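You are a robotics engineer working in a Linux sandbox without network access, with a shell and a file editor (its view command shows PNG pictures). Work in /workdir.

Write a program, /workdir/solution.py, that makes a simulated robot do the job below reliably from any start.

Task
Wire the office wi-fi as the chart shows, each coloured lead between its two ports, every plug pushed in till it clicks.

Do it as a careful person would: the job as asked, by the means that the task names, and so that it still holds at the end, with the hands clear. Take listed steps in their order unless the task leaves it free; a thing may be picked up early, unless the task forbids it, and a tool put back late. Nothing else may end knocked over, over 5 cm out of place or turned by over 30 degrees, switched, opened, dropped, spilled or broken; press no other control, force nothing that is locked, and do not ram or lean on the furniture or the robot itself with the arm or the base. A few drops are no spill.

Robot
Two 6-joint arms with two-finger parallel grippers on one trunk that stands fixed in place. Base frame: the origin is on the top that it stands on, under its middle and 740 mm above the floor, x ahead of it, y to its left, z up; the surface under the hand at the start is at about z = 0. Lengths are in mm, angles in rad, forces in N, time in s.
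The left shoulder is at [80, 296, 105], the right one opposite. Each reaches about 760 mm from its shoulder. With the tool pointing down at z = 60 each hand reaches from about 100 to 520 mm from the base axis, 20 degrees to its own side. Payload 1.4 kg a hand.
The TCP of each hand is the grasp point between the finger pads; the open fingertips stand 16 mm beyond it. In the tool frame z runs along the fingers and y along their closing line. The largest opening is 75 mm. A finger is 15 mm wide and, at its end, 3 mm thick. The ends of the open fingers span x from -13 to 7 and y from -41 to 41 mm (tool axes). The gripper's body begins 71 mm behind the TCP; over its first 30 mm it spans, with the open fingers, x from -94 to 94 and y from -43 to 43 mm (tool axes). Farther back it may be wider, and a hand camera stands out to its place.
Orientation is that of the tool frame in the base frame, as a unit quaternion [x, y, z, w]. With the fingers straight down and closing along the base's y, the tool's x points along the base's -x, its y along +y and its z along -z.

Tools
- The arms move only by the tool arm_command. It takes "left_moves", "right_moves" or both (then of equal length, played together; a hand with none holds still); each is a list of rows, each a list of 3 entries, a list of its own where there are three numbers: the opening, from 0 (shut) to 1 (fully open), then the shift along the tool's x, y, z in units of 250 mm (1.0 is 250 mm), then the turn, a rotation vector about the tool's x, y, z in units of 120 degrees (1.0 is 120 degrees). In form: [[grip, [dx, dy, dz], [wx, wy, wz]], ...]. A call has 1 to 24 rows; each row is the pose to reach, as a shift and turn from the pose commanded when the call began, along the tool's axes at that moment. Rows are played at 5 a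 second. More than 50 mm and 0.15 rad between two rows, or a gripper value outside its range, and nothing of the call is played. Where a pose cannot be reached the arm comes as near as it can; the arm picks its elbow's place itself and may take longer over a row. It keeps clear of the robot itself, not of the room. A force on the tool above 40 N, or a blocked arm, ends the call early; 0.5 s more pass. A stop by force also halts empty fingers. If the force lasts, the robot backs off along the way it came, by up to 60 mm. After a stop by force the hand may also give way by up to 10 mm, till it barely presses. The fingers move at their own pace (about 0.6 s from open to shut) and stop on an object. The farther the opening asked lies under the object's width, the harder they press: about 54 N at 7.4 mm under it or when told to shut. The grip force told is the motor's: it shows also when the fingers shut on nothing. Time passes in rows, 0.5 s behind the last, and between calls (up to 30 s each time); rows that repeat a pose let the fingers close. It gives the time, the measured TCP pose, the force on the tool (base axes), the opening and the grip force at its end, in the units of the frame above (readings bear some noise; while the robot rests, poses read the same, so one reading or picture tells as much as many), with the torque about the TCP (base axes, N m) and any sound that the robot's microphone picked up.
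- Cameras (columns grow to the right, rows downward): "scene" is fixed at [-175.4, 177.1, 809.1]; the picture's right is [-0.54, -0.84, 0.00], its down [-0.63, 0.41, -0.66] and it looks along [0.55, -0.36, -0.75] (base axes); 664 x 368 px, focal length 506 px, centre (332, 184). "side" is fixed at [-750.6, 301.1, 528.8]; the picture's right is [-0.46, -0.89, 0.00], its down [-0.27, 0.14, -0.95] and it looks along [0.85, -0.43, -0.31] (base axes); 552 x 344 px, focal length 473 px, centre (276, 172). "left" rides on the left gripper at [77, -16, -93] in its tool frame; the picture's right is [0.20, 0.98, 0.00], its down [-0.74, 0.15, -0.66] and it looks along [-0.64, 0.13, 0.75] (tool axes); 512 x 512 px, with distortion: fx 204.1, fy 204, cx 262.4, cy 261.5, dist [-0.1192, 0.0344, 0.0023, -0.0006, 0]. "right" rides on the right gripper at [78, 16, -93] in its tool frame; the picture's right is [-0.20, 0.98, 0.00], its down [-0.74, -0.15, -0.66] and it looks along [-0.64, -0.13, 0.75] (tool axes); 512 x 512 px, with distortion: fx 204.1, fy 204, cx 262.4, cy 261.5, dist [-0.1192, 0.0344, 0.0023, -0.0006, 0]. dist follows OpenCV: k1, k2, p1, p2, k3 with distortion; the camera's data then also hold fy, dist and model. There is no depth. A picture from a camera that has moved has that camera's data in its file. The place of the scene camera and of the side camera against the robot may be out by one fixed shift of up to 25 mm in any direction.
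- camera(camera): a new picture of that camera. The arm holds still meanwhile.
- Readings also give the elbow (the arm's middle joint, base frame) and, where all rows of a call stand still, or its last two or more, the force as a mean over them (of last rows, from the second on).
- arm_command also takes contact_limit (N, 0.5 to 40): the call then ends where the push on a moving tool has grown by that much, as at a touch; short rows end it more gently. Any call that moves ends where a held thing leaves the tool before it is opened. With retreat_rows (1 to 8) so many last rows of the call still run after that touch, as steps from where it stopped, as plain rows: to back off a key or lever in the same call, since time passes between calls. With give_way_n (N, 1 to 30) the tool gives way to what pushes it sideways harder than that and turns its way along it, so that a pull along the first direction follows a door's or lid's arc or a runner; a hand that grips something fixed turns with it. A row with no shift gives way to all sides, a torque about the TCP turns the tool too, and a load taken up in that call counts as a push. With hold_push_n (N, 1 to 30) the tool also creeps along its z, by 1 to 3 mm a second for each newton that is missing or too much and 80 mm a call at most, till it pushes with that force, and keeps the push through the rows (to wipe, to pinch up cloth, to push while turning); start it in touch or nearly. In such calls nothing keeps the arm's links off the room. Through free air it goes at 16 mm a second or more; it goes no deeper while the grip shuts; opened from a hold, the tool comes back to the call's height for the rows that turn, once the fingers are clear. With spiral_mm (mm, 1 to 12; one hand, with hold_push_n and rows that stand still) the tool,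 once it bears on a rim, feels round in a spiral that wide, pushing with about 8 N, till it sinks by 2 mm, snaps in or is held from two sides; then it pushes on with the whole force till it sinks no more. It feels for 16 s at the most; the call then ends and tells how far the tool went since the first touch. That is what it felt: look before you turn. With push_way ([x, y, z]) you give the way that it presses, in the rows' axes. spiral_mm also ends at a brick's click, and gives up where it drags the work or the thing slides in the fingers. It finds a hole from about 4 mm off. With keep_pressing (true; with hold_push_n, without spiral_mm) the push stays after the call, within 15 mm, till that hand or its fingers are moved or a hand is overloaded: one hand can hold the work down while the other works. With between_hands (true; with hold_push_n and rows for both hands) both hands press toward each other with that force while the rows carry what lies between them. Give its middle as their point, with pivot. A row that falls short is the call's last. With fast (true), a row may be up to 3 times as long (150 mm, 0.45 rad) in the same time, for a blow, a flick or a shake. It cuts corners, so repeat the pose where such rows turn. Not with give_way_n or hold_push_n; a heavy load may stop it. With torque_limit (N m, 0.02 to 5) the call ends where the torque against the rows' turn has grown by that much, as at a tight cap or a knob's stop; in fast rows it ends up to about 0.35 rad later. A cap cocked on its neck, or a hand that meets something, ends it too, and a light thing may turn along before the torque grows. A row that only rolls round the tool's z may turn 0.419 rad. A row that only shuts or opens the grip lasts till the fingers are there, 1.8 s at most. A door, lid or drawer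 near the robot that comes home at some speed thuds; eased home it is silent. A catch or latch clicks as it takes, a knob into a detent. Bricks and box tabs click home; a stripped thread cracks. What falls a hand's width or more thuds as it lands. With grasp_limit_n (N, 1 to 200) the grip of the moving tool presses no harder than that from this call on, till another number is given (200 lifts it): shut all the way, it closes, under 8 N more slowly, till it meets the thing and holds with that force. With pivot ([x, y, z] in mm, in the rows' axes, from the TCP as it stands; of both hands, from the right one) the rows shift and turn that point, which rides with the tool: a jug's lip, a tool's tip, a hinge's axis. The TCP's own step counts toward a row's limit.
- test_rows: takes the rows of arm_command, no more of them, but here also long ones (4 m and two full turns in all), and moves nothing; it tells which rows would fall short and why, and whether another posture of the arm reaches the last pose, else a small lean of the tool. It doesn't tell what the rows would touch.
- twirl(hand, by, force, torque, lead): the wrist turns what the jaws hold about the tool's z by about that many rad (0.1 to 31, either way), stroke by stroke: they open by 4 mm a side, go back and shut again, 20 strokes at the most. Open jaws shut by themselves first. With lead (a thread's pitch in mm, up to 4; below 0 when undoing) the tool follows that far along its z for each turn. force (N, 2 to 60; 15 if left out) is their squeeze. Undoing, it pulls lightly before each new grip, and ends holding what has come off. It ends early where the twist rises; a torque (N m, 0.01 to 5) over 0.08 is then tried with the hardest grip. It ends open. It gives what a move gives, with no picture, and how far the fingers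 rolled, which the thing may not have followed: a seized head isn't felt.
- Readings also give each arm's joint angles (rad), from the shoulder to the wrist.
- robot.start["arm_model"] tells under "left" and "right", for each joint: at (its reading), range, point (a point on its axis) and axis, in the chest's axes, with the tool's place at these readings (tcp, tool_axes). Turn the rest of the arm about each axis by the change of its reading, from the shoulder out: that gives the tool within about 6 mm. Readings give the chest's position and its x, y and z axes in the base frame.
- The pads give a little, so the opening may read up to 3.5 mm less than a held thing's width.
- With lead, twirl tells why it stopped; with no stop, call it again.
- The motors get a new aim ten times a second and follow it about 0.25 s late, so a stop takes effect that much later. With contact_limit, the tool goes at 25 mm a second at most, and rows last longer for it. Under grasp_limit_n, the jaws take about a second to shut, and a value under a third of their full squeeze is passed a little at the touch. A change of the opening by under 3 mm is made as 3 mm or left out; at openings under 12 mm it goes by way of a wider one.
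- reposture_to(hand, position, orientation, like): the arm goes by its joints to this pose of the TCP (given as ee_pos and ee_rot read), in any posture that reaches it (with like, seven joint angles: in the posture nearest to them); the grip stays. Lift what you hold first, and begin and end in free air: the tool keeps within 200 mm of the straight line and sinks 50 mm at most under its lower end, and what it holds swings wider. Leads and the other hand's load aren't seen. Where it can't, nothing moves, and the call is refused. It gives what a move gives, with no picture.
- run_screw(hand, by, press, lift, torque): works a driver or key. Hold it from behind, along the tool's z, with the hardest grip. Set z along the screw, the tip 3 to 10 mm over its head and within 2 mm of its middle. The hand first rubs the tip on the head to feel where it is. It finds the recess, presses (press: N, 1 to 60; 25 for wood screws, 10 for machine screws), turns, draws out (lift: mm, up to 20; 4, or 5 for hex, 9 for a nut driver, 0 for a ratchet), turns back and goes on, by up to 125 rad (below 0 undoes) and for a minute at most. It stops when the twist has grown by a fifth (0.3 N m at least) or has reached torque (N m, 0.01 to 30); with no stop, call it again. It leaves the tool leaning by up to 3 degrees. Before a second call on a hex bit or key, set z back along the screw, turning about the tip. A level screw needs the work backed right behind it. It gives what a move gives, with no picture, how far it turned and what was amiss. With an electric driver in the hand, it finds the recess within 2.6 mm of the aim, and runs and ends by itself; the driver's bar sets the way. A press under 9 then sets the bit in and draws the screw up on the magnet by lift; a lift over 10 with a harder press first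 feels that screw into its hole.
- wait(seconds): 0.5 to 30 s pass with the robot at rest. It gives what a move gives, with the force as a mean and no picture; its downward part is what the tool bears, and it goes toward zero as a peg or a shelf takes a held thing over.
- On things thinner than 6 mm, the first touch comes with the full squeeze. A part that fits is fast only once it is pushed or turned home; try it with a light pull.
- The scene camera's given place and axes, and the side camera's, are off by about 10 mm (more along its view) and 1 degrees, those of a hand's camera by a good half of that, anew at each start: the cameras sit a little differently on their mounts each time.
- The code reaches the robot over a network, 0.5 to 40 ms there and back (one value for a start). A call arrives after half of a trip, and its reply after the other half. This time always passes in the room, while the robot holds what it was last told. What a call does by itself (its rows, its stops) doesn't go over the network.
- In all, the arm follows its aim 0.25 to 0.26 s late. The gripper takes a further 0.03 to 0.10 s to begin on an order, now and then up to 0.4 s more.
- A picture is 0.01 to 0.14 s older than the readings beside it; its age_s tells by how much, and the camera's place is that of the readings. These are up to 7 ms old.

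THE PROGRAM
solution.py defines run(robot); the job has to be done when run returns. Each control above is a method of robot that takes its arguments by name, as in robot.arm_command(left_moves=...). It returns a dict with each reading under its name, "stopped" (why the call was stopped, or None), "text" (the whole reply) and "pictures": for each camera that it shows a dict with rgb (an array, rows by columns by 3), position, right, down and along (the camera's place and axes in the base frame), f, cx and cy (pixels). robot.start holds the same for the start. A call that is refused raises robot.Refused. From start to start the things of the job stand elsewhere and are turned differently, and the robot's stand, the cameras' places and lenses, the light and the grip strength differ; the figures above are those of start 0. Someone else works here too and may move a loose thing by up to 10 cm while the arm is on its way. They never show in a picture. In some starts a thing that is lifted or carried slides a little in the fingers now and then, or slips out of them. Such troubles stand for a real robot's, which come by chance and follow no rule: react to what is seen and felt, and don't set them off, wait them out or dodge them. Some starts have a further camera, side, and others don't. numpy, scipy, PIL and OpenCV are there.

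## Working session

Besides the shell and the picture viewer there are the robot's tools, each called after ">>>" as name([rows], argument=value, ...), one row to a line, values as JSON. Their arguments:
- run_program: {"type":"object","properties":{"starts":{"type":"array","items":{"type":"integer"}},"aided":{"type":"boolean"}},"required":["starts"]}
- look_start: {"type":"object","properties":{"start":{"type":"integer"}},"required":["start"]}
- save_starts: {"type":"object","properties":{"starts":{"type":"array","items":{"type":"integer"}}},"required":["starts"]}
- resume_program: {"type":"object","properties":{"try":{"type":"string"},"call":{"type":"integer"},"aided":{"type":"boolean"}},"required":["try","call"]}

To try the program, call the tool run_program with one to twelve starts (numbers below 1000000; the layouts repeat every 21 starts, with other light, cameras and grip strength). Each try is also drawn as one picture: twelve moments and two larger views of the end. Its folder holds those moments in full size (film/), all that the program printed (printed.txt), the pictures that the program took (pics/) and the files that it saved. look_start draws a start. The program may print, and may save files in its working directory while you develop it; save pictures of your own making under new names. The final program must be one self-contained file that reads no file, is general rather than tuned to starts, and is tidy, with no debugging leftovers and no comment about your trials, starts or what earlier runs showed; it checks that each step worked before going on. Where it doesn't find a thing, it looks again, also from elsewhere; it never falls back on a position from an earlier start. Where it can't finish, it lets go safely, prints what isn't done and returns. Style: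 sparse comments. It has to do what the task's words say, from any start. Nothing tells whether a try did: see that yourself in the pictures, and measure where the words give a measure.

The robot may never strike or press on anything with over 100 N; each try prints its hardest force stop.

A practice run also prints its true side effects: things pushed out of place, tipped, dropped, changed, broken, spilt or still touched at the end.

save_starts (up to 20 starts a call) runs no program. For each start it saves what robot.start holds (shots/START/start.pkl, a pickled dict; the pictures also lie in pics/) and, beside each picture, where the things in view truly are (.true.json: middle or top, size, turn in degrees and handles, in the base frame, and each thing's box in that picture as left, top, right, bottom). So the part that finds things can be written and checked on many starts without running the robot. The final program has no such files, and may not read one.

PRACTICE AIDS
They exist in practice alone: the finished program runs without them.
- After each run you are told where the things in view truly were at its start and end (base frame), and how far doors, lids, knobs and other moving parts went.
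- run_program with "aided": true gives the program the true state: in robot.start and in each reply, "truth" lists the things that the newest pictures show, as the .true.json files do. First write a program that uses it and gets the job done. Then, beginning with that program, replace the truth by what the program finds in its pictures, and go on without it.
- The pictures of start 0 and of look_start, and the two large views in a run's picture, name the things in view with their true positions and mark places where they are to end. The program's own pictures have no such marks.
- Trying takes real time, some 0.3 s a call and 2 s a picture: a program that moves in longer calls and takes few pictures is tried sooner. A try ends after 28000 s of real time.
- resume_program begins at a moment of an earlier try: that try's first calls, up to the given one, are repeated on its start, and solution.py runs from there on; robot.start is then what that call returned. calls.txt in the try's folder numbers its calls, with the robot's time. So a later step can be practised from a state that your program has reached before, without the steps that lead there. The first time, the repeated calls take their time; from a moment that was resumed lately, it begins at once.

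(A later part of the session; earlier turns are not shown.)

```bash
cd /workdir; cat src/f_arm.py src/g_grip.py
```

```text
# ---------------------------------------------------------------- the arm

FULL_OPENING, VIEWING_OPENING = 75.0, 60.0
FULL_SQUEEZE, SLOW_SQUEEZE, LIGHT_SQUEEZE = 200, 7, 2


def pose_of(v):
    """The tool's pose for (x, y, z, yaw, lean, tilt); tilt rolls it about the level line that it leans along."""
    return heading(v[:3], v[3], 0, v[5]) @ heading((0, 0, 0), 0, 180.0 - v[4])


def numbers_of(T):
    closing = T[:3, 1]
    lean = np.degrees(np.arctan2(-T[2, 0], -T[2, 2]))
    return np.r_[T[:3, 3], np.degrees(np.arctan2(-closing[0], closing[1])), lean, np.degrees(np.arcsin(closing[2]))]


class Setback(Exception):
    """A step that didn't work out."""


class Arm:
    """Plays paths on the right arm, and keeps track of its command and of the play in its joints."""

    def __init__(self, robot):
        self.robot, self.chain, self.lens = robot, Chain(robot.start), Lens(robot.start['pictures']['right'])
        self.slack, self.opening = np.zeros(6), FULL_OPENING
        self.clicked = self.popped = False
        self.read(robot.start)
        self.aim = self.pose

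    def read(self, reply):
        self.pose = frame(Rotation.from_quat(reply['right_ee_rot']).as_matrix(), reply['right_ee_pos'])
        self.joints, self.width = list(reply['right_joint angles']), reply['right_width']
        self.q = np.array(self.joints)[self.chain.used]
        sounds = str(reply.get('heard', ''))
        self.clicked |= 'snap' in sounds or 'click' in sounds
        self.popped |= 'pop' in sounds

    def encoded(self, path, openings):
        steps = [log6(inv(self.aim) @ T) for T in path]
        return [[width / FULL_OPENING, (d[:3] / 250).tolist(), (d[3:] / np.radians(120)).tolist()] for width, d in zip(openings, steps)]

    def short_rows(self, path, opening):
        """The numbers of those rows of a path that the robot would cut short; nothing moves."""
        try:
            text = self.robot.test_rows(right_moves=self.encoded(path, [opening] * len(path)))['text']
        except self.robot.Refused:
            return []
        found = re.search(r'fall short: rows? ([\d, ]+)', text)
        return [int(k) for k in re.findall(r'\d+', found[1])] if found else []

    def play(self, path, opening=None, since=0, **settings):
        """Moves through poses as the arm reads them, with the new opening from that row on; true if it got to the end."""
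        openings = [self.opening if opening is None or k < since else opening for k in range(len(path))]
        for begin in range(0, len(path), 24):
            part = path[begin:begin + 24]
            try:
                reply = self.robot.arm_command(right_moves=self.encoded(part, openings[begin:]), **settings)
            except self.robot.Refused as refusal:
                raise Setback(f'a move was refused: {refusal}') from refusal
            before = self.q
            self.read(reply)
            arrived = not reply['stopped'] and 'out of reach' not in reply['text']
            earlier = self.chain.ik(part[-3], self.q) if arrived and len(part) > 3 else None
            for q in [self.q] if earlier is None else [earlier, self.q]:
                self.slack = np.clip(self.slack + (q - before) / (2 * PLAY + 0.001), -1, 1)
                before = q
            self.aim, self.opening = part[-1], openings[begin + len(part) - 1 if arrived else begin]
            if not arrived:
                self.aim = self.pose
                self.regain()
                return False
        return True

    def regain(self):
        """Stops, and the robot's guard of its own body, change the command; this sets it to where the arm stands."""
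        pose = self.pose
        with suppress(self.robot.Refused):
            self.read(self.robot.reposture_to(hand='right', position=pose[:3, 3].tolist(), like=self.joints,
                                              orientation=Rotation.from_matrix(pose[:3, :3]).as_quat().tolist()))
            self.aim = pose
        if self.aim is not pose:  #D
            note('REFUSED regain')  #D

    def rows(self, poses, step=40.0):
        """A path through these poses in steps that the arm takes."""
        path = [self.aim]
        for T in poses:
            start, d = path[-1], log6(inv(path[-1]) @ T)
            n = int(np.ceil(max(norm(d[:3]) / step, norm(d[3:]) / 0.14, 1e-3)))
            path += [start @ se3(d * k / n) for k in range(1, n + 1)]
        return path[1:]

    def joint_line(self, a, b, step):
        marks = [self.chain.fk(a + (b - a) * u) for u in np.linspace(0, 1, 6)]
        steps = [log6(inv(A) @ B) for A, B in zip(marks, marks[1:])]
        n = int(np.ceil(5 * max(max(norm(d[:3]) / step, norm(d[3:]) / 0.135) for d in steps) - 0.01))
        return [a + (b - a) * k / n for k in range(1, n + 1)]

    def aimed_joints(self):
        q = self.chain.ik(self.aim, self.q)
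        return self.q if q is None else q

    def picture(self):
        return View(self.lens, self.robot.camera(camera='right')['pictures']['right'], self.q, self.slack, self.width)


# Where the arm looks for the row of boxes: x, y, z, yaw and lean in the base frame.
SURVEY = [(445, -346, 150, 45, 35), (325, -311, 160, 20, 15), (304, -191, 130, 70, 35), (212, -184, 160, 45, 10), (184, -71, 140, 40, 35)]


def survey(arm):
    """Looks along the desk until the row of boxes is found; the calibration, or None."""
    def go(v):
        T = tool_pose(v[:3], *v[3:])
        q = arm.chain.ik(T, arm.chain.seed(T))
        if q is not None:
            arm.play(arm.rows(map(arm.chain.fk, arm.joint_line(arm.aimed_joints(), q, 40)), 48))

    go((330, -300, 170, 10, 20))
    arm.regain()
    for change in ((0, 0, 0, 0, 0), (-25, -25, 0, 10, 5), (10, 10, 25, -12, 0)):
        views, mounts = [], []
        for v in SURVEY:
            go(np.add(v, change))
            views.append(arm.picture())
            mounts.append(inv(arm.pose) @ views[-1].read)
        nominal = mounts[0] @ se3(np.mean([log6(inv(mounts[0]) @ M) for M in mounts], 0))
        calibration = Calibration(arm.chain, arm.lens, nominal)
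        if calibration.acquire(views):
            return calibration
        go((270, -240, 190, 40, 15))
    return None


# ---------------------------------------------------------------- moving over the desk

# Balls (x, y, z, radius) round the gripper's body, the wrist and the camera, in the tool frame.
HAND_BALLS = np.array([(x, y, -86, 17) for x in (-78, -42, -6) for y in (-28, 0, 28)]
                      + [(-44, 0, -125, 40), (-44, 0, -170, 40), (25, 10, -112, 18), (55, 14, -112, 18), (77, 16, -93, 19)], float)
FINGER_POINTS = np.array([(x, y, 16.5 - up) for up in np.arange(0, 79, 6.0) for thick in [min(3.2 + 0.323 * up, 25)]
                          for x, y in [(x, thick) for x in np.linspace(-7 - 0.93 * up, 6 + up / 40, 2 + int(up / 7))]
                          + [(-7 - 0.93 * up, y) for y in np.arange(0, thick, 7)]])
# Upright cylinders (x, y, radius, top) in the base frame: the mast's foot and the arm's own.
POSTS = np.array([(0, 0, 50, 42), (0, 0, 40, 70), (0, 0, 27, 100), (-10, 0, 24, 140), (-30, 0, 28, 200), (60, -300, 64, 160)], float)
ANTENNAS, CHART_STAND = (140, 40, 0, 260, 100, 165), (-330, 110, 0, 330, 400, 340)
JOINT_GIVE = 1 / np.array([80, 80, 80, 10, 10, 10])
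CENTRED = np.zeros(6)
HOVER, LEAVING = shift(0, 0, 32), shift(-8, 0, 30)


class Hand:
    """Moves the hand in the desk frame, clear of what stands there."""

    def __init__(self, arm, calibration):
        self.arm, self.chain, self.calibration = arm, arm.chain, calibration
        self.blocks = [(x - half, 0, 0, x + half, depth, BOX_HEIGHT) for x, half, depth in BOXES] + [ANTENNAS, CHART_STAND]
        self.load, self.residue = np.zeros((0, 3)), np.zeros(3)

    @property
    def pose(self):
        return shift(*self.residue) @ self.calibration.correction(self.arm.q, self.arm.slack) @ self.arm.pose

    @property
    def base(self):
        return se3(self.calibration.theta) @ self.calibration.base

    def azimuth(self, p):
        d = np.asarray(p)[..., :2] - apply(self.base, self.chain.points[0])[:2]
        return np.degrees(np.arctan2(d[..., 1], d[..., 0]))

    def place(self, q):
        return shift(*self.residue) @ self.calibration.correction(q, CENTRED) @ self.chain.fk(q)

    def solve(self, T, margin=0.05):
        """The joint angles that bring the tool to T, or None."""
        q = self.chain.seed(inv(self.base) @ T)
        for allowance in (0.15, 0.0):
            q = self.chain.ik(self.chain.fk(q) @ inv(self.place(q)) @ T, q)
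            if q is None or self.chain.margin(q) < margin - allowance:
                return None
        return q

    def needed(self, T):
        q = self.solve(T, -0.02)
        if q is None:
            raise Setback('a pose is out of reach')
        return q

    def eased(self, T):
        """T, leaning further if the arm would be stretched too far."""
        return next((E for E in (T @ heading((0, 0, 0), 0, -lean) for lean in (0, 3, 6, 9)) if self.solve(E, 0.04) is not None), T)

    def post_clearance(self, T):
        P = apply(inv(self.base) @ T, HAND_BALLS[:, :3])[:, None]
        out = np.stack([norm(P[..., :2] - POSTS[:, :2], axis=2) - POSTS[:, 2], P[..., 2] - POSTS[:, 3]])
        own = norm(apply(inv(self.base), T[:3, 3])[:2] - POSTS[-1, :2]) - 2 * POSTS[-1, 2]
        return min(own, (norm(np.maximum(out, 0), axis=0) + np.minimum(out.max(0), 0) - HAND_BALLS[:, 3:]).min())

    def clearance(self, T, opening):
        fingers = np.vstack([FINGER_POINTS * [1, side, 1] + [0, side * opening / 2, 0] for side in (-1, 1)] + [self.load])
        P = apply(T, np.vstack([HAND_BALLS[:, :3], fingers]))
        radius, blocks = np.r_[HAND_BALLS[:, 3], np.zeros(len(fingers))], np.array(self.blocks, float)
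        out = np.maximum(blocks[:, :3] - P[:, None], P[:, None] - blocks[:, 3:])
        gaps = (norm(np.maximum(out, 0), axis=2) + np.minimum(out.max(2), 0)).min(1) - radius
        return min(gaps.min(), (P[:, 2] - radius)[radius > 0].min(), self.post_clearance(T))

    def fits(self, T, opening, room, margin=0.05):
        return self.clearance(T, opening) >= room and self.solve(T, margin) is not None

    def raised(self, q, height):
        T = self.place(q)
        if T[2, 3] > height - 2:
            return q
        up = self.solve(shift(0, 0, height - T[2, 3]) @ T, min(0.02, self.chain.margin(q) - 0.01))
        if up is not None:
            return up
        M, points, axes = self.chain.links(q)
        return q + np.eye(6)[1] * (height - T[2, 3]) / np.cross(axes[1], M[:3, 3] - points[1])[2]

    def routes(self, start, goal, floor, step):
        middle = (self.place(start)[:3, 3] + self.place(goal)[:3, 3]) / 2
        for height in floor + np.array([0, 25, 55, 95]):
            a, b = self.raised(start, height), self.raised(goal, height)
            via = self.solve(tool_pose((np.clip(middle[0], -170, 170), -100, height + 5), 80, 25))
            for knots in [[a, b]] + [[a, via, b]] * (via is not None):
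                across = [q for u, v in zip(knots, knots[1:]) for q in self.arm.joint_line(u, v, step)]
                if all(self.place(q)[2, 3] > floor - 12 for q in across):
                    yield self.arm.joint_line(start, a, 20) + across + self.arm.joint_line(b, goal, 20)

    def permitted(self, path, ends, opening):
        """Whether the robot's guard of its own body lets a path pass; a setback if it bars the poses at its end."""
        if min(self.post_clearance(self.place(q)) for q in path + ends) > 45:
            return True
        joints = path[::1 + len(path) // 18] + ends
        short = self.arm.short_rows([self.chain.fk(q) for q in joints], opening)
        if short and short[-1] > len(joints) - len(ends):
            raise Setback("the hand would meet the robot's body")
        return not short

    def way(self, poses, opening, floor):
        """A free path in the joints to the first of these poses, at least `floor` high; the others must be permitted too."""
        start, ends = self.arm.aimed_joints(), list(map(self.needed, poses))
        width = min(opening, self.arm.width)

        def room(q):
            return self.clearance(self.place(q), width)

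        if room(ends[0]) < 0:
            raise Setback('no room for the hand')
        wanted, tried = min(12, room(start), room(ends[0])) - 2, []
        for path in self.routes(start, ends[0], floor, 25 if self.arm.opening == 0 else 40):
            spare = min(map(room, path), default=wanted) - wanted
            if spare > -6 and self.permitted(path, ends, opening):
                tried.append((spare, path or ends[:1]))
                if spare >= 0:
                    break
        if not tried:
            raise Setback('no free way')
        return max(tried, key=first)[1]

    def gets_to(self, T, opening):
        """Whether there is a way to the place over T, and down to it with some play."""
        try:
            self.way([HOVER @ T] + [shift(x, y, -2) @ T for x, y in product((-3, 3), repeat=2)], opening, 55)
            return True
        except Setback as setback:  #D
            note('  barred', numbers_of(T), setback)  #D
            return False  #D
        except Setback:
            return False

    def travel(self, T, opening=None, floor=70):
        """Goes to T; the fingers close at the start or open at the end."""
        arm = self.arm
        path = arm.rows(map(self.chain.fk, self.way([T], opening or arm.width, floor)), 48)
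        note('  travel', numbers_of(T))  #D
        self.residue = np.zeros(3)
        opens = opening is not None and opening > arm.width + 2
        if not (arm.play(path + path[-1:], opening, len(path) - 1) if opens else arm.play(path, opening)):
            raise Setback('the arm was stopped on its way')
        if norm(arm.pose[:3, 3] - arm.aim[:3, 3]) > 5.5:
            note('  OFF', log6(inv(self.arm.aim) @ self.arm.pose))  #D
            arm.regain()
            arm.play(arm.rows(path[-1:]))

    def move(self, *poses, step=12.0, opening=None):
        """Goes through the poses in straight lines."""
        if not self.arm.play(self.arm.rows([self.chain.fk(self.needed(T)) for T in poses], step), opening):
            raise Setback('the arm was stopped')

    def reach(self, T, *before):
        """Goes to T and makes up for what the joints' friction holds back; how far off it stays."""
        self.move(*before, T, step=8)
        extra = np.zeros(3)
        for _ in range(2):
            miss = self.pose[:3, 3] - T[:3, 3]
            if not 1.3 < norm(miss) < 7:
                break
            extra = np.clip(extra - miss, -4, 4)
            self.move(shift(*extra) @ T)
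        return norm(self.pose[:3, 3] - T[:3, 3])

    def grip(self, opening, squeeze=FULL_SQUEEZE):
        self.arm.play([self.arm.aim] * 2, opening, grasp_limit_n=squeeze)

    def pushing(self, T, point, force):
        """The command that keeps the tool at T while it pushes with this force at that point."""
        q = self.needed(T)
        M, points, axes = self.chain.links(q)
        back = M @ inv(T)
        torque = np.cross(axes, apply(back, point) - points) @ (back[:3, :3] @ force) / 1000
        theta = self.calibration.theta
        return self.chain.fk(q + torque * (JOINT_GIVE + theta[SAG]) + theta[SLACK] * np.tanh(torque / 0.2))

    def look(self, bodies):
        view = self.arm.picture()
        self.calibration.add(view, bodies)
        self.residue = self.residue + 0.8 * (view.tool[:3, 3] - self.pose[:3, 3])
        return view


# ---------------------------------------------------------------- choosing grips and places

TIP_HEIGHT = 1.7
PORT_LEANS, LEAST_LEAN, MOST_LEAN = (33, 38, 29, 41), 21, 47
# A laid plug lines up with so much of its cord, but for a share of the twist that it was given.
LEG, KEPT_TWIST = 160.0, 0.35


def seat(port, tilt=0.0):
    """The pose of a plug that is home in this port."""
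    return heading((PORTS[port][0], -HALF_BODY, PORT_Z), 90, 0, tilt)


class Grip:
    """A way to take a lying plug, `station` along it or its cord; with a direct one it goes straight to its port."""

    def __init__(self, station=-2, lean=0, turn=0, tilt=0, opening=24, aside=0, direct=False, place=None):
        self.station, self.lean, self.turn, self.tilt, self.opening, self.aside, self.direct = station, lean, turn, tilt, opening, aside, direct
        self.on_cord = place is not None
        self.place = place if self.on_cord else shift(station, 0, 0)
        self.bearing = station, lean, turn, tilt

    @property
    def pose(self):
        """The tool in the plug's frame, with its lowest fingertip just over the desk."""
        G, depth = pose_of((0, 0, 0, self.turn, self.lean, self.tilt)), 2.6 if self.on_cord else LYING_Z - TIP_HEIGHT
        tips = apply(G, np.vstack([finger(side, self.opening)[4:6] for side in (-1, 1)]))
        return self.place @ shift(-tips[:, 0].mean(), self.aside - tips[:, 1].mean(), -tips[:, 2].min() - depth) @ G

    def at(self, P):
        T = P @ self.pose
        tips = apply(T, np.vstack([finger(side, self.opening)[4:6] for side in (-1, 1)]))
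        return shift(0, 0, max((not self.on_cord) * (TIP_HEIGHT - 0.5) - tips[:, 2].min(), 0)) @ T

    def rolled(self, tilt):
        return Grip(self.station, self.lean, self.turn, tilt, 22 + abs(self.turn) / 2.2, 0, self.direct)

    def held(self, P, T):
        """The tool in the frame of a plug that lay at P, once the pads have turned it square and drawn it to their middle."""
        A = P @ self.place
        y = T[:3, 1] * np.sign(T[:3, 1] @ A[:3, 1])
        z = np.cross(A[:3, 0], y) / norm(np.cross(A[:3, 0], y))
        point = np.r_[A[:2, 3], max(A[2, 3], (not self.on_cord) * (LYING_Z + 4.5 * abs(y[2])))]
        return self.place @ inv(frame(np.c_[np.cross(y, z), y, z], point + y * (y @ (T[:3, 3] - point)))) @ T

    def footprint(self):
        """Points of the desk, in the plug's frame, that the fingers come down on or sweep over."""
        x, y = np.meshgrid(np.arange(-9, 9.1, 1.5), np.arange(-self.opening / 2 - 4, self.opening / 2 + 4.1, 1.0))
        points = apply(heading((0, self.aside, 0), self.turn), np.c_[x.ravel(), y.ravel(), 0 * x.ravel()])
        return apply(self.place, points[np.abs(points[:, 1]) > (5.5 if self.on_cord else 3)])


def plan_seat(hand, port, G):
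    """The room left to the hand, and the plug's seat; a round plug is rolled to keep the hand off the mast."""
    options = []
    for tilt in (0, 15, 25, 35, 45) if PORTS[port][4] else (0,):
        S = seat(port, tilt)
        poses = [S @ G, S @ shift(-32, 0, 0) @ G, hand.eased(S @ LEAVING @ G)]
        joints = [hand.solve(T, 0.03) for T in poses]
        if all(q is not None for q in joints):
            options.append((min(10, 40 * (joints[0][2] - 0.6), *map(hand.post_clearance, poses)), S))
    return max(options, key=first, default=(-np.inf, None))


def port_leans(hand, port):
    """The leans of a grip with which the hand gets to this port."""
    rooms = [plan_seat(hand, port, Grip(lean=lean).pose)[0] for lean in PORT_LEANS]
    return [lean for lean, room in zip(PORT_LEANS, rooms) if room >= max(rooms) - 3][:3]


def grip_options(leans, cord):
    """Grips with their cost: the square one on the body first, then those that only serve to lay the plug elsewhere."""
    jaws = [(28, 0, 0.0), (22, 0, 0.04), (22, 2, 0.08), (22, -2, 0.08), (18.5, 0, 0.12)]
    options = [(cost + abs(turn) / 80 + 0.02 * k + abs(tilt) / 40, Grip(-2, lean, turn, tilt, opening + abs(turn) / 2.2, aside, True))
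               for k, lean in enumerate(leans) for turn in range(-24, 25, 8) for tilt in (0, -10, 10) for opening, aside, cost in jaws]
    stations = [(0, 0.4, jaws, None), (19, 0.55, jaws, None), (-20, 0.6, jaws + [(15, 0, 0.15)], None)]
    stations += [(station, 0.62 - station / 400, [(22, 0, 0.0), (14, 0, 0.06)], place) for station, place in cord.items()]
    for station, effort, openings, place in stations:
        for turn, lean in ((180, -15), (180, 0), (180, 20), (0, 0), (0, -15), (0, 20), (0, 35)):
            options += [(effort + cost + abs(lean) / 800 + abs(tilt) / 60, Grip(station, lean, turn, tilt, opening, aside, place=place))
                        for tilt in (0, -10, 10, -20, 20) for opening, aside, cost in openings
                        if opening * abs(tilt) < (400 if place is None else 150)]
    return options


def choose_grip(hand, surround, P, options, penalty):
    """The cheapest grip that is in reach, with its cost; what lies where the fingers go adds to that."""
    P, steep, crowding, costs, reachable = lying(P), abs(P[2, 0]) > 0.2, {}, [], {}
    for cost, grip in options:
        key = grip.station, grip.turn % 180, grip.opening, grip.aside
        if key not in crowding:
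            crowding[key] = surround.crowding(apply(P, grip.footprint()))
        costs.append((cost + crowding[key] + 0.7 * (steep and grip.direct) + penalty(grip), grip))
    for cost, grip in sorted(costs, key=first):
        T = P @ grip.pose
        if reachable.get(grip.bearing, True) and min(hand.clearance(T, grip.opening), hand.clearance(HOVER @ T, grip.opening)) > 3:
            reachable[grip.bearing] = hand.solve(T) is not None and hand.solve(HOVER @ T, 0.03) is not None and hand.gets_to(T, grip.opening)
            if reachable[grip.bearing]:
                return cost, grip
    return np.inf, None


def choose_spot(hand, surround, P, G, lean, extra):
    """A free place to lay a held plug so that a direct grip reaches it once its cord has sprung back."""
    x, y, taken = surround.x, surround.y, np.nan_to_num(surround.map, nan=0.1)
    local = apply(inv(lying(P)), np.dstack([x, y, 0 * x]))
    taken[(local[..., 0] > -90) & (local[..., 0] < 30) & (np.abs(local[..., 1]) < 10)] = 0
    taken[(y > -32) | (y < -300) | (np.abs(x - 30) > 330)] = 1
    taken = cv2.GaussianBlur(taken, (0, 0), 9 / surround.RES)

    def covered(middles, yaws):
        ahead = np.c_[np.cos(np.radians(yaws)), np.sin(np.radians(yaws))]
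        return sum(w * surround.at(taken, middles + ahead * d) for d, w in ((26, 0.7), (12, 1), (0, 1.5), (-15, 1))), ahead

    dx, dy, twist = (a.ravel() for a in np.meshgrid(np.arange(-150, 151, 15), np.arange(-150, 151, 15), np.arange(-75, 76, 15)))
    spots = P[:2, 3] + np.c_[dx, dy]
    leg = spots - apply(lying(P), (-LEG, 0, 0))[:2]
    along, stretch, azimuth = np.degrees(np.arctan2(leg[:, 1], leg[:, 0])), norm(leg, axis=1) - LEG, hand.azimuth(spots)
    laid, rests = along + twist, along + KEPT_TWIST * twist
    crowding, ahead = covered(spots, laid)
    ends = spots + 0.4 * np.c_[ahead[:, 1], -ahead[:, 0]] * (laid - rests)[:, None]
    swing = wrap(rests - azimuth)
    costs = (crowding + 2 * covered(ends, rests)[0] + np.hypot(dx, dy) / 400 + np.maximum(-stretch, 0) / 80
             + np.abs(twist) / 400 + np.maximum(np.abs(swing) - 85, 0) / 30 + extra(spots))
    costs[np.abs(wrap(laid - azimuth + numbers_of(G)[3])) > 150] = np.inf
    direct = Grip(lean=lean).pose
    for k in np.argsort(costs)[:600]:
        Q = heading((*spots[k], LYING_Z), laid[k])
        later = heading((*ends[k], LYING_Z), azimuth[k] + np.clip(swing[k], -90, 90)) @ direct
        if (np.isfinite(costs[k]) and hand.fits(Q @ G, 26, 8) and hand.fits(HOVER @ Q @ G, 26, 8, 0.03)
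                and hand.fits(later, 28, 8) and hand.fits(HOVER @ later, 28, 8) and hand.gets_to(Q @ G, 26)):
            note('  spot', spots[k], 'yaw', round(laid[k]), 'swing', round(swing[k]), 'rests', round(rests[k]), 'cost', round(costs[k], 2))  #D
            return Q
    return None


def viewpoints(hand, spot, earlier=None):
    """Poses from which the camera looks down on a spot, best first; if there is an earlier view, from another side."""
    azimuth, options = hand.azimuth(spot), []
    for yaw, lean, z in product(azimuth + np.arange(-90, 91, 15), (0, 10, 20, 32, 42), (75, 95, 120)):
        T = tool_pose((0, 0, z), yaw, lean)
        eye, axes = apply(T, hand.calibration.mount[:3, 3]), heading((0, 0, 0), yaw)[:3, :3]
        for ahead, aside in product((lean + 8, lean + 22), (-15, 15)):
            ray = axes @ [np.tan(np.radians(ahead)), np.tan(np.radians(aside)), -1]
            place = np.r_[spot - eye[2] * ray[:2], eye[2]]
            cost = eye[2] * norm(ray) / 110 + abs(ahead - 20) / 80 + abs(wrap(yaw - 90)) / 200 + abs(wrap(yaw - azimuth)) / 250
            cost += 0.5 * (lean > 40)
            cost += np.clip(place[1] + 15, 0, 40) / 20
            if earlier is None:
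                cost += (lean + 22 - ahead) / 40
            else:
                other = np.r_[spot, 0] - earlier.C[:3, 3]
                parallax = ray / norm(ray) - other / norm(other)
                cost += 2 * max(0.45 - abs(parallax[0]), 0) + 3 * max(0.45 - norm(parallax), 0) + norm(place - earlier.C[:3, 3]) / 600
            options.append((cost, shift(*(place - eye)) @ T))
    return (T for _, T in sorted(options, key=first) if hand.fits(T, VIEWING_OPENING, 12, 0.075))
```

```bash
cd /workdir; cat src/d_calib.py src/z_dev.py
```

```text
# ---------------------------------------------------------------- where the hand truly is

PLAY = np.array([2.9, 0.7, 0.5, 0.6, 1.8, 1.2]) * 1e-3
OFFSET, SLACK, SAG, LENGTH, MOUNT = np.s_[6:12], np.s_[12:18], np.s_[18:24], np.s_[24:39], np.s_[39:45]
PICTURE_SPREAD = np.array([0.2, 0.2, 0.2, 0.001, 0.001, 0.001])
PIXEL_NOISE = 0.15


class View:
    """A picture of the hand camera, with the arm's state when it was taken."""

    def __init__(self, lens, picture, q, slack, width):
        self.lens, self.rgb = lens, np.asarray(picture['rgb']).astype(np.float32)
        self.grey = self.rgb.mean(2)
        axes = np.array([picture['right'], picture['down'], picture['along']], float).T
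        self.read = frame(Rotation.from_matrix(axes).as_matrix(), picture['position'])
        self.q, self.slack, self.width = q, slack.copy(), width
        self.points, self.pixels = np.zeros((0, 3)), np.zeros((0, 2))
        self.C = self.tool = self.hand = self.hidden = None
        self.maps = {}

    def values(self, image, points, covered=None):
        """The image at these points of the desk frame; nan where they can't be seen."""
        uv = self.lens.project(points, self.C)
        blind = self.hidden if covered is None else self.hidden | covered
        return np.where(self.lens.inside(uv, 2) & (sample(blind, uv) == 0), sample(image, uv), np.nan)

    def forget(self):
        self.rgb = self.grey = self.hand = self.hidden = self.maps = None


class Calibration:
    """The errors of the arm's readings (base, joint offsets, play, sag, links, camera), fitted to the boxes' labels."""

    def __init__(self, chain, lens, nominal):
        self.chain, self.lens, self.nominal = chain, lens, nominal
        self.decals, self.views, self.base = make_decals(), [], np.eye(4)
        self.mean, spread = np.zeros(45), np.ones(45)
        spread[:6] = 60, 60, 15, 0.03, 0.03, 0.2
        spread[OFFSET] = 1e-4, 0.02, 0.02, 0.025, 0.025, 0.03
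        self.mean[SLACK], spread[SLACK] = PLAY, PLAY * 0.25
        self.mean[SAG], spread[SAG] = (0, 7e-4, 9e-4, 0.007, 0.025, 0), (1e-5, 4e-4, 8e-4, 0.003, 0.006, 1e-5)
        spread[LENGTH] = 0.8
        self.information = np.diag(spread ** -2.0)
        self.theta = self.mean.copy()

    def set_mount(self, v, information):
        self.mean[MOUNT] = self.theta[MOUNT] = v
        self.information[MOUNT, MOUNT] = information

    @property
    def mount(self):
        return self.nominal @ se3(self.theta[MOUNT])

    def effects(self, q, slack):
        """Maps from the parameters to the joints' errors and to the shift that the links' errors cause."""
        T, p, axes = self.chain.links(q)
        masses = [(1.2, (p[1] + p[2]) / 2, 2), (0.9, (p[2] + p[3]) / 2, 3), (0.4, p[3], 3), (0.4, p[4], 5),
                  (0.7, apply(T, (-44, 0, -100)), 6)]
        levers = np.array([sum(m * (c - p[i]) for m, c, link in masses if link > i) for i in range(6)])
        torque = (np.cross(levers, (0, 0, -9.81e-3)) * axes).sum(1)
        joints, links = np.zeros((6, 45)), np.zeros((3, 45))
        joints[:, OFFSET], joints[:, SLACK], joints[:, SAG] = np.eye(6), -np.diag(slack), np.diag(torque)
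        across = np.cross(axes[:5], [axes[1], p[2] - p[1], p[3] - p[2], axes[4], axes[5]])
        across /= norm(across, axis=1)[:, None]
        links[:, LENGTH] = np.vstack([axes[:5], across, np.cross(axes[:5], across)]).T
        return inv(T), joints, links

    def correction(self, q, slack):
        """What turns a read pose into the true one in the desk frame."""
        undo, joints, links = self.effects(q, slack)
        return se3(self.theta) @ self.base @ shift(*links @ self.theta) @ self.chain.fk(q + joints @ self.theta) @ undo

    def predict(self, view):
        return self.correction(view.q, view.slack) @ view.read @ se3(self.theta[MOUNT])

    def sensitivity(self, view, C):
        _, joints, links = self.effects(view.q, view.slack)
        _, p, axes = self.chain.links(view.q + joints @ self.theta)
        B, R = se3(self.theta) @ self.base, C[:3, :3]
        p, axes = apply(B, p), axes @ B[:3, :3].T
        A = np.hstack([np.cross(axes, C[:3, 3] - p) @ R, axes @ R]).T @ joints
        A[:3] += R.T @ B[:3, :3] @ links
        A[:3, :3] = A[3:, 3:6] = R.T
        A[:3, 3:6] = (np.cross(np.eye(3), C[:3, 3]) @ R).T
        A[:, MOUNT] = np.eye(6)
        return A

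    def observe(self, view, C, reach):
        clear = 1 - grow(view.hidden, 2)
        found = [m for m in (match_decal(self.lens, view.grey, clear, C, d, reach) for d in self.decals) if m]
        view.points = np.array([m[0] for m in found]).reshape(-1, 3)
        view.pixels = np.array([m[1] for m in found]).reshape(-1, 2)

    def settle(self, view, spread=PICTURE_SPREAD, tolerance=2.0):
        """Fits one picture's own pose; returns the pull of its marks on the predicted pose."""
        C, e = self.predict(view), np.zeros(6)
        pull, H = np.zeros(6), np.zeros((6, 6))
        if len(view.points):
            r, J = jacobian(lambda v: (self.lens.project(view.points, C @ se3(v)) - view.pixels).ravel(), 6)
            for scale in tolerance * np.array([16, 6, 2, 1, 1]):
                miss = ((r + J @ e).reshape(-1, 2) ** 2).sum(1) / (scale * PIXEL_NOISE) ** 2
                w = np.repeat(1 / (1 + miss), 2) / PIXEL_NOISE ** 2
                H, g = J.T @ (J * w[:, None]), J.T @ (w * r)
                e = -np.linalg.solve(H + np.diag(spread ** -2.0), g)
            view.misfit = norm((r + J @ e).reshape(-1, 2), axis=1)
            share = inv(np.eye(6) + H * spread ** 2)
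            pull, H = share @ g, share @ H
        view.C = C @ se3(e)
        view.tool = view.C @ inv(self.mount)
        return C, pull, H

    def fit(self, rounds=2, tolerance=2.0):
        for _ in range(rounds):
            H, g = self.information.copy(), self.information @ (self.theta - self.mean)
            for view in self.views:
                C, pull, h = self.settle(view, tolerance=tolerance)
                A = self.sensitivity(view, C)
                H, g = H + A.T @ h @ A, g + A.T @ pull
            self.theta -= np.linalg.solve(H, g)
        for view in self.views:
            self.settle(view, tolerance=tolerance)

    def acquire(self, views):
        """Finds the row in the pictures and fits everything to it; false if the row isn't in them."""
        self.views = list(views)
        v, information = fit_mount(self.lens, self.nominal, [view.grey for view in views], np.median([view.width for view in views]))
        self.set_mount(v, information)
        for view in views:
            view.hand = view.hidden = hand_mask(self.lens, self.mount, view.width)
        starts = sorted(((find_router(self.lens, view.grey, view.read @ se3(v), self.decals), view) for view in views[1:-1]),
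                        key=lambda s: -s[0][0])
        for (score, desk), best in starts:
            if score < 0.6:
                break
            self.base = inv(heading((*desk[:2, 3], 0), yaw_of(desk)))
            self.theta, self.views = self.mean.copy(), [best]
            self.observe(best, inv(desk) @ best.read @ se3(v), 8)
            self.fit(4, 30)
            for view in sorted(views, key=lambda other: norm(other.read[:3, 3] - best.read[:3, 3])):
                self.observe(view, self.predict(view), 16)
                self.views += [view] * (view is not best)
                self.fit(2, 30)
                self.fit(2, 6)
            for reach in (6, 3):
                for view in views:
                    self.observe(view, view.C, reach)
                self.fit(3)
            if sum((view.misfit < 0.5).sum() for view in views if len(view.points)) >= 5 * len(views):
                return True
        return False

    def add(self, view, bodies):
        """Takes in a new picture; the bodies are known things that hide parts of it."""
        view.hand = hand_mask(self.lens, self.mount, view.width)
        view.hidden = view.hand | grow(self.lens.fill(bodies, self.predict(view)), 1)
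        self.observe(view, self.predict(view), 6)
        self.settle(view, PICTURE_SPREAD * 4)
        self.observe(view, view.C, 3)
        self.views = self.views[:5] + self.views[5:][-30:] + [view]
        self.fit(1)
import pickle, time, os
np.set_printoptions(suppress=True, precision=2, linewidth=250)
LOG, KEPT, NOTES = [], [], open('notes.txt', 'w')
def note(*a):
    print(f'[{len(LOG)}]', *a, file=NOTES, flush=True)
def keep(view, job):
    d = {k: v for k, v in vars(view).items() if k not in ('lens', 'grey', 'maps', 'hand', 'hidden', 'rgb')}
    d['png'] = cv2.imencode('.png', view.rgb.astype(np.uint8))[1]; d['call'] = len(LOG)
    if job:
        d['hidden'] = np.packbits(view.hidden); d['held'] = job.held and (job.held.colour, job.held.G); d['mount'] = job.hand.calibration.mount; d['seated'] = dict(job.seated)
        d['base'] = job.hand.base; d['truth'] = LOG[-1][2].get('truth')
        note('    view', len(KEPT), 'marks', len(view.points), 'tool', numbers_of(view.tool), 'res', job.hand.residue)
    KEPT.append(d)
def save(job):
    cal = job.hand.calibration
    pickle.dump((LOG, cal.__dict__ | {'views': None, 'chain': cal.chain.__dict__, 'lens': None, 'decals': None}, KEPT, None), open('log.pkl', 'wb'))
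    note('cpu', time.process_time())
class Spy:
    def __init__(s, robot):
        s.robot, s.start, s.Refused = robot, robot.start, robot.Refused
    def __getattr__(s, name):
        def call(**kw):
            r = getattr(s.robot, name)(**kw)
            if name == 'test_rows':
                note('        test', len(kw['right_moves']), r['text'][:130])
                return r
            LOG.append((name, kw, {k: r[k] for k in r if k != 'pictures'}))
            if name != 'camera':
                extra = [l[:150] for l in r['text'].split('\n') if l and not l.startswith(('left_', 'right_', 'chest', 'clock', 'right joints', 'left joints', 'stops so far'))]
                note('       ', name[:3], len(kw.get('right_moves', [])), 't', r.get('clock'), 'w', r.get('right_width'), *extra)
            return r
        return call
def guarded(job):
    try:
        job.work()
        job.attempt(job.park)
    except Exception:
        import traceback
        note('CRASH', traceback.format_exc())
        raise
    finally:
        save(job)
```

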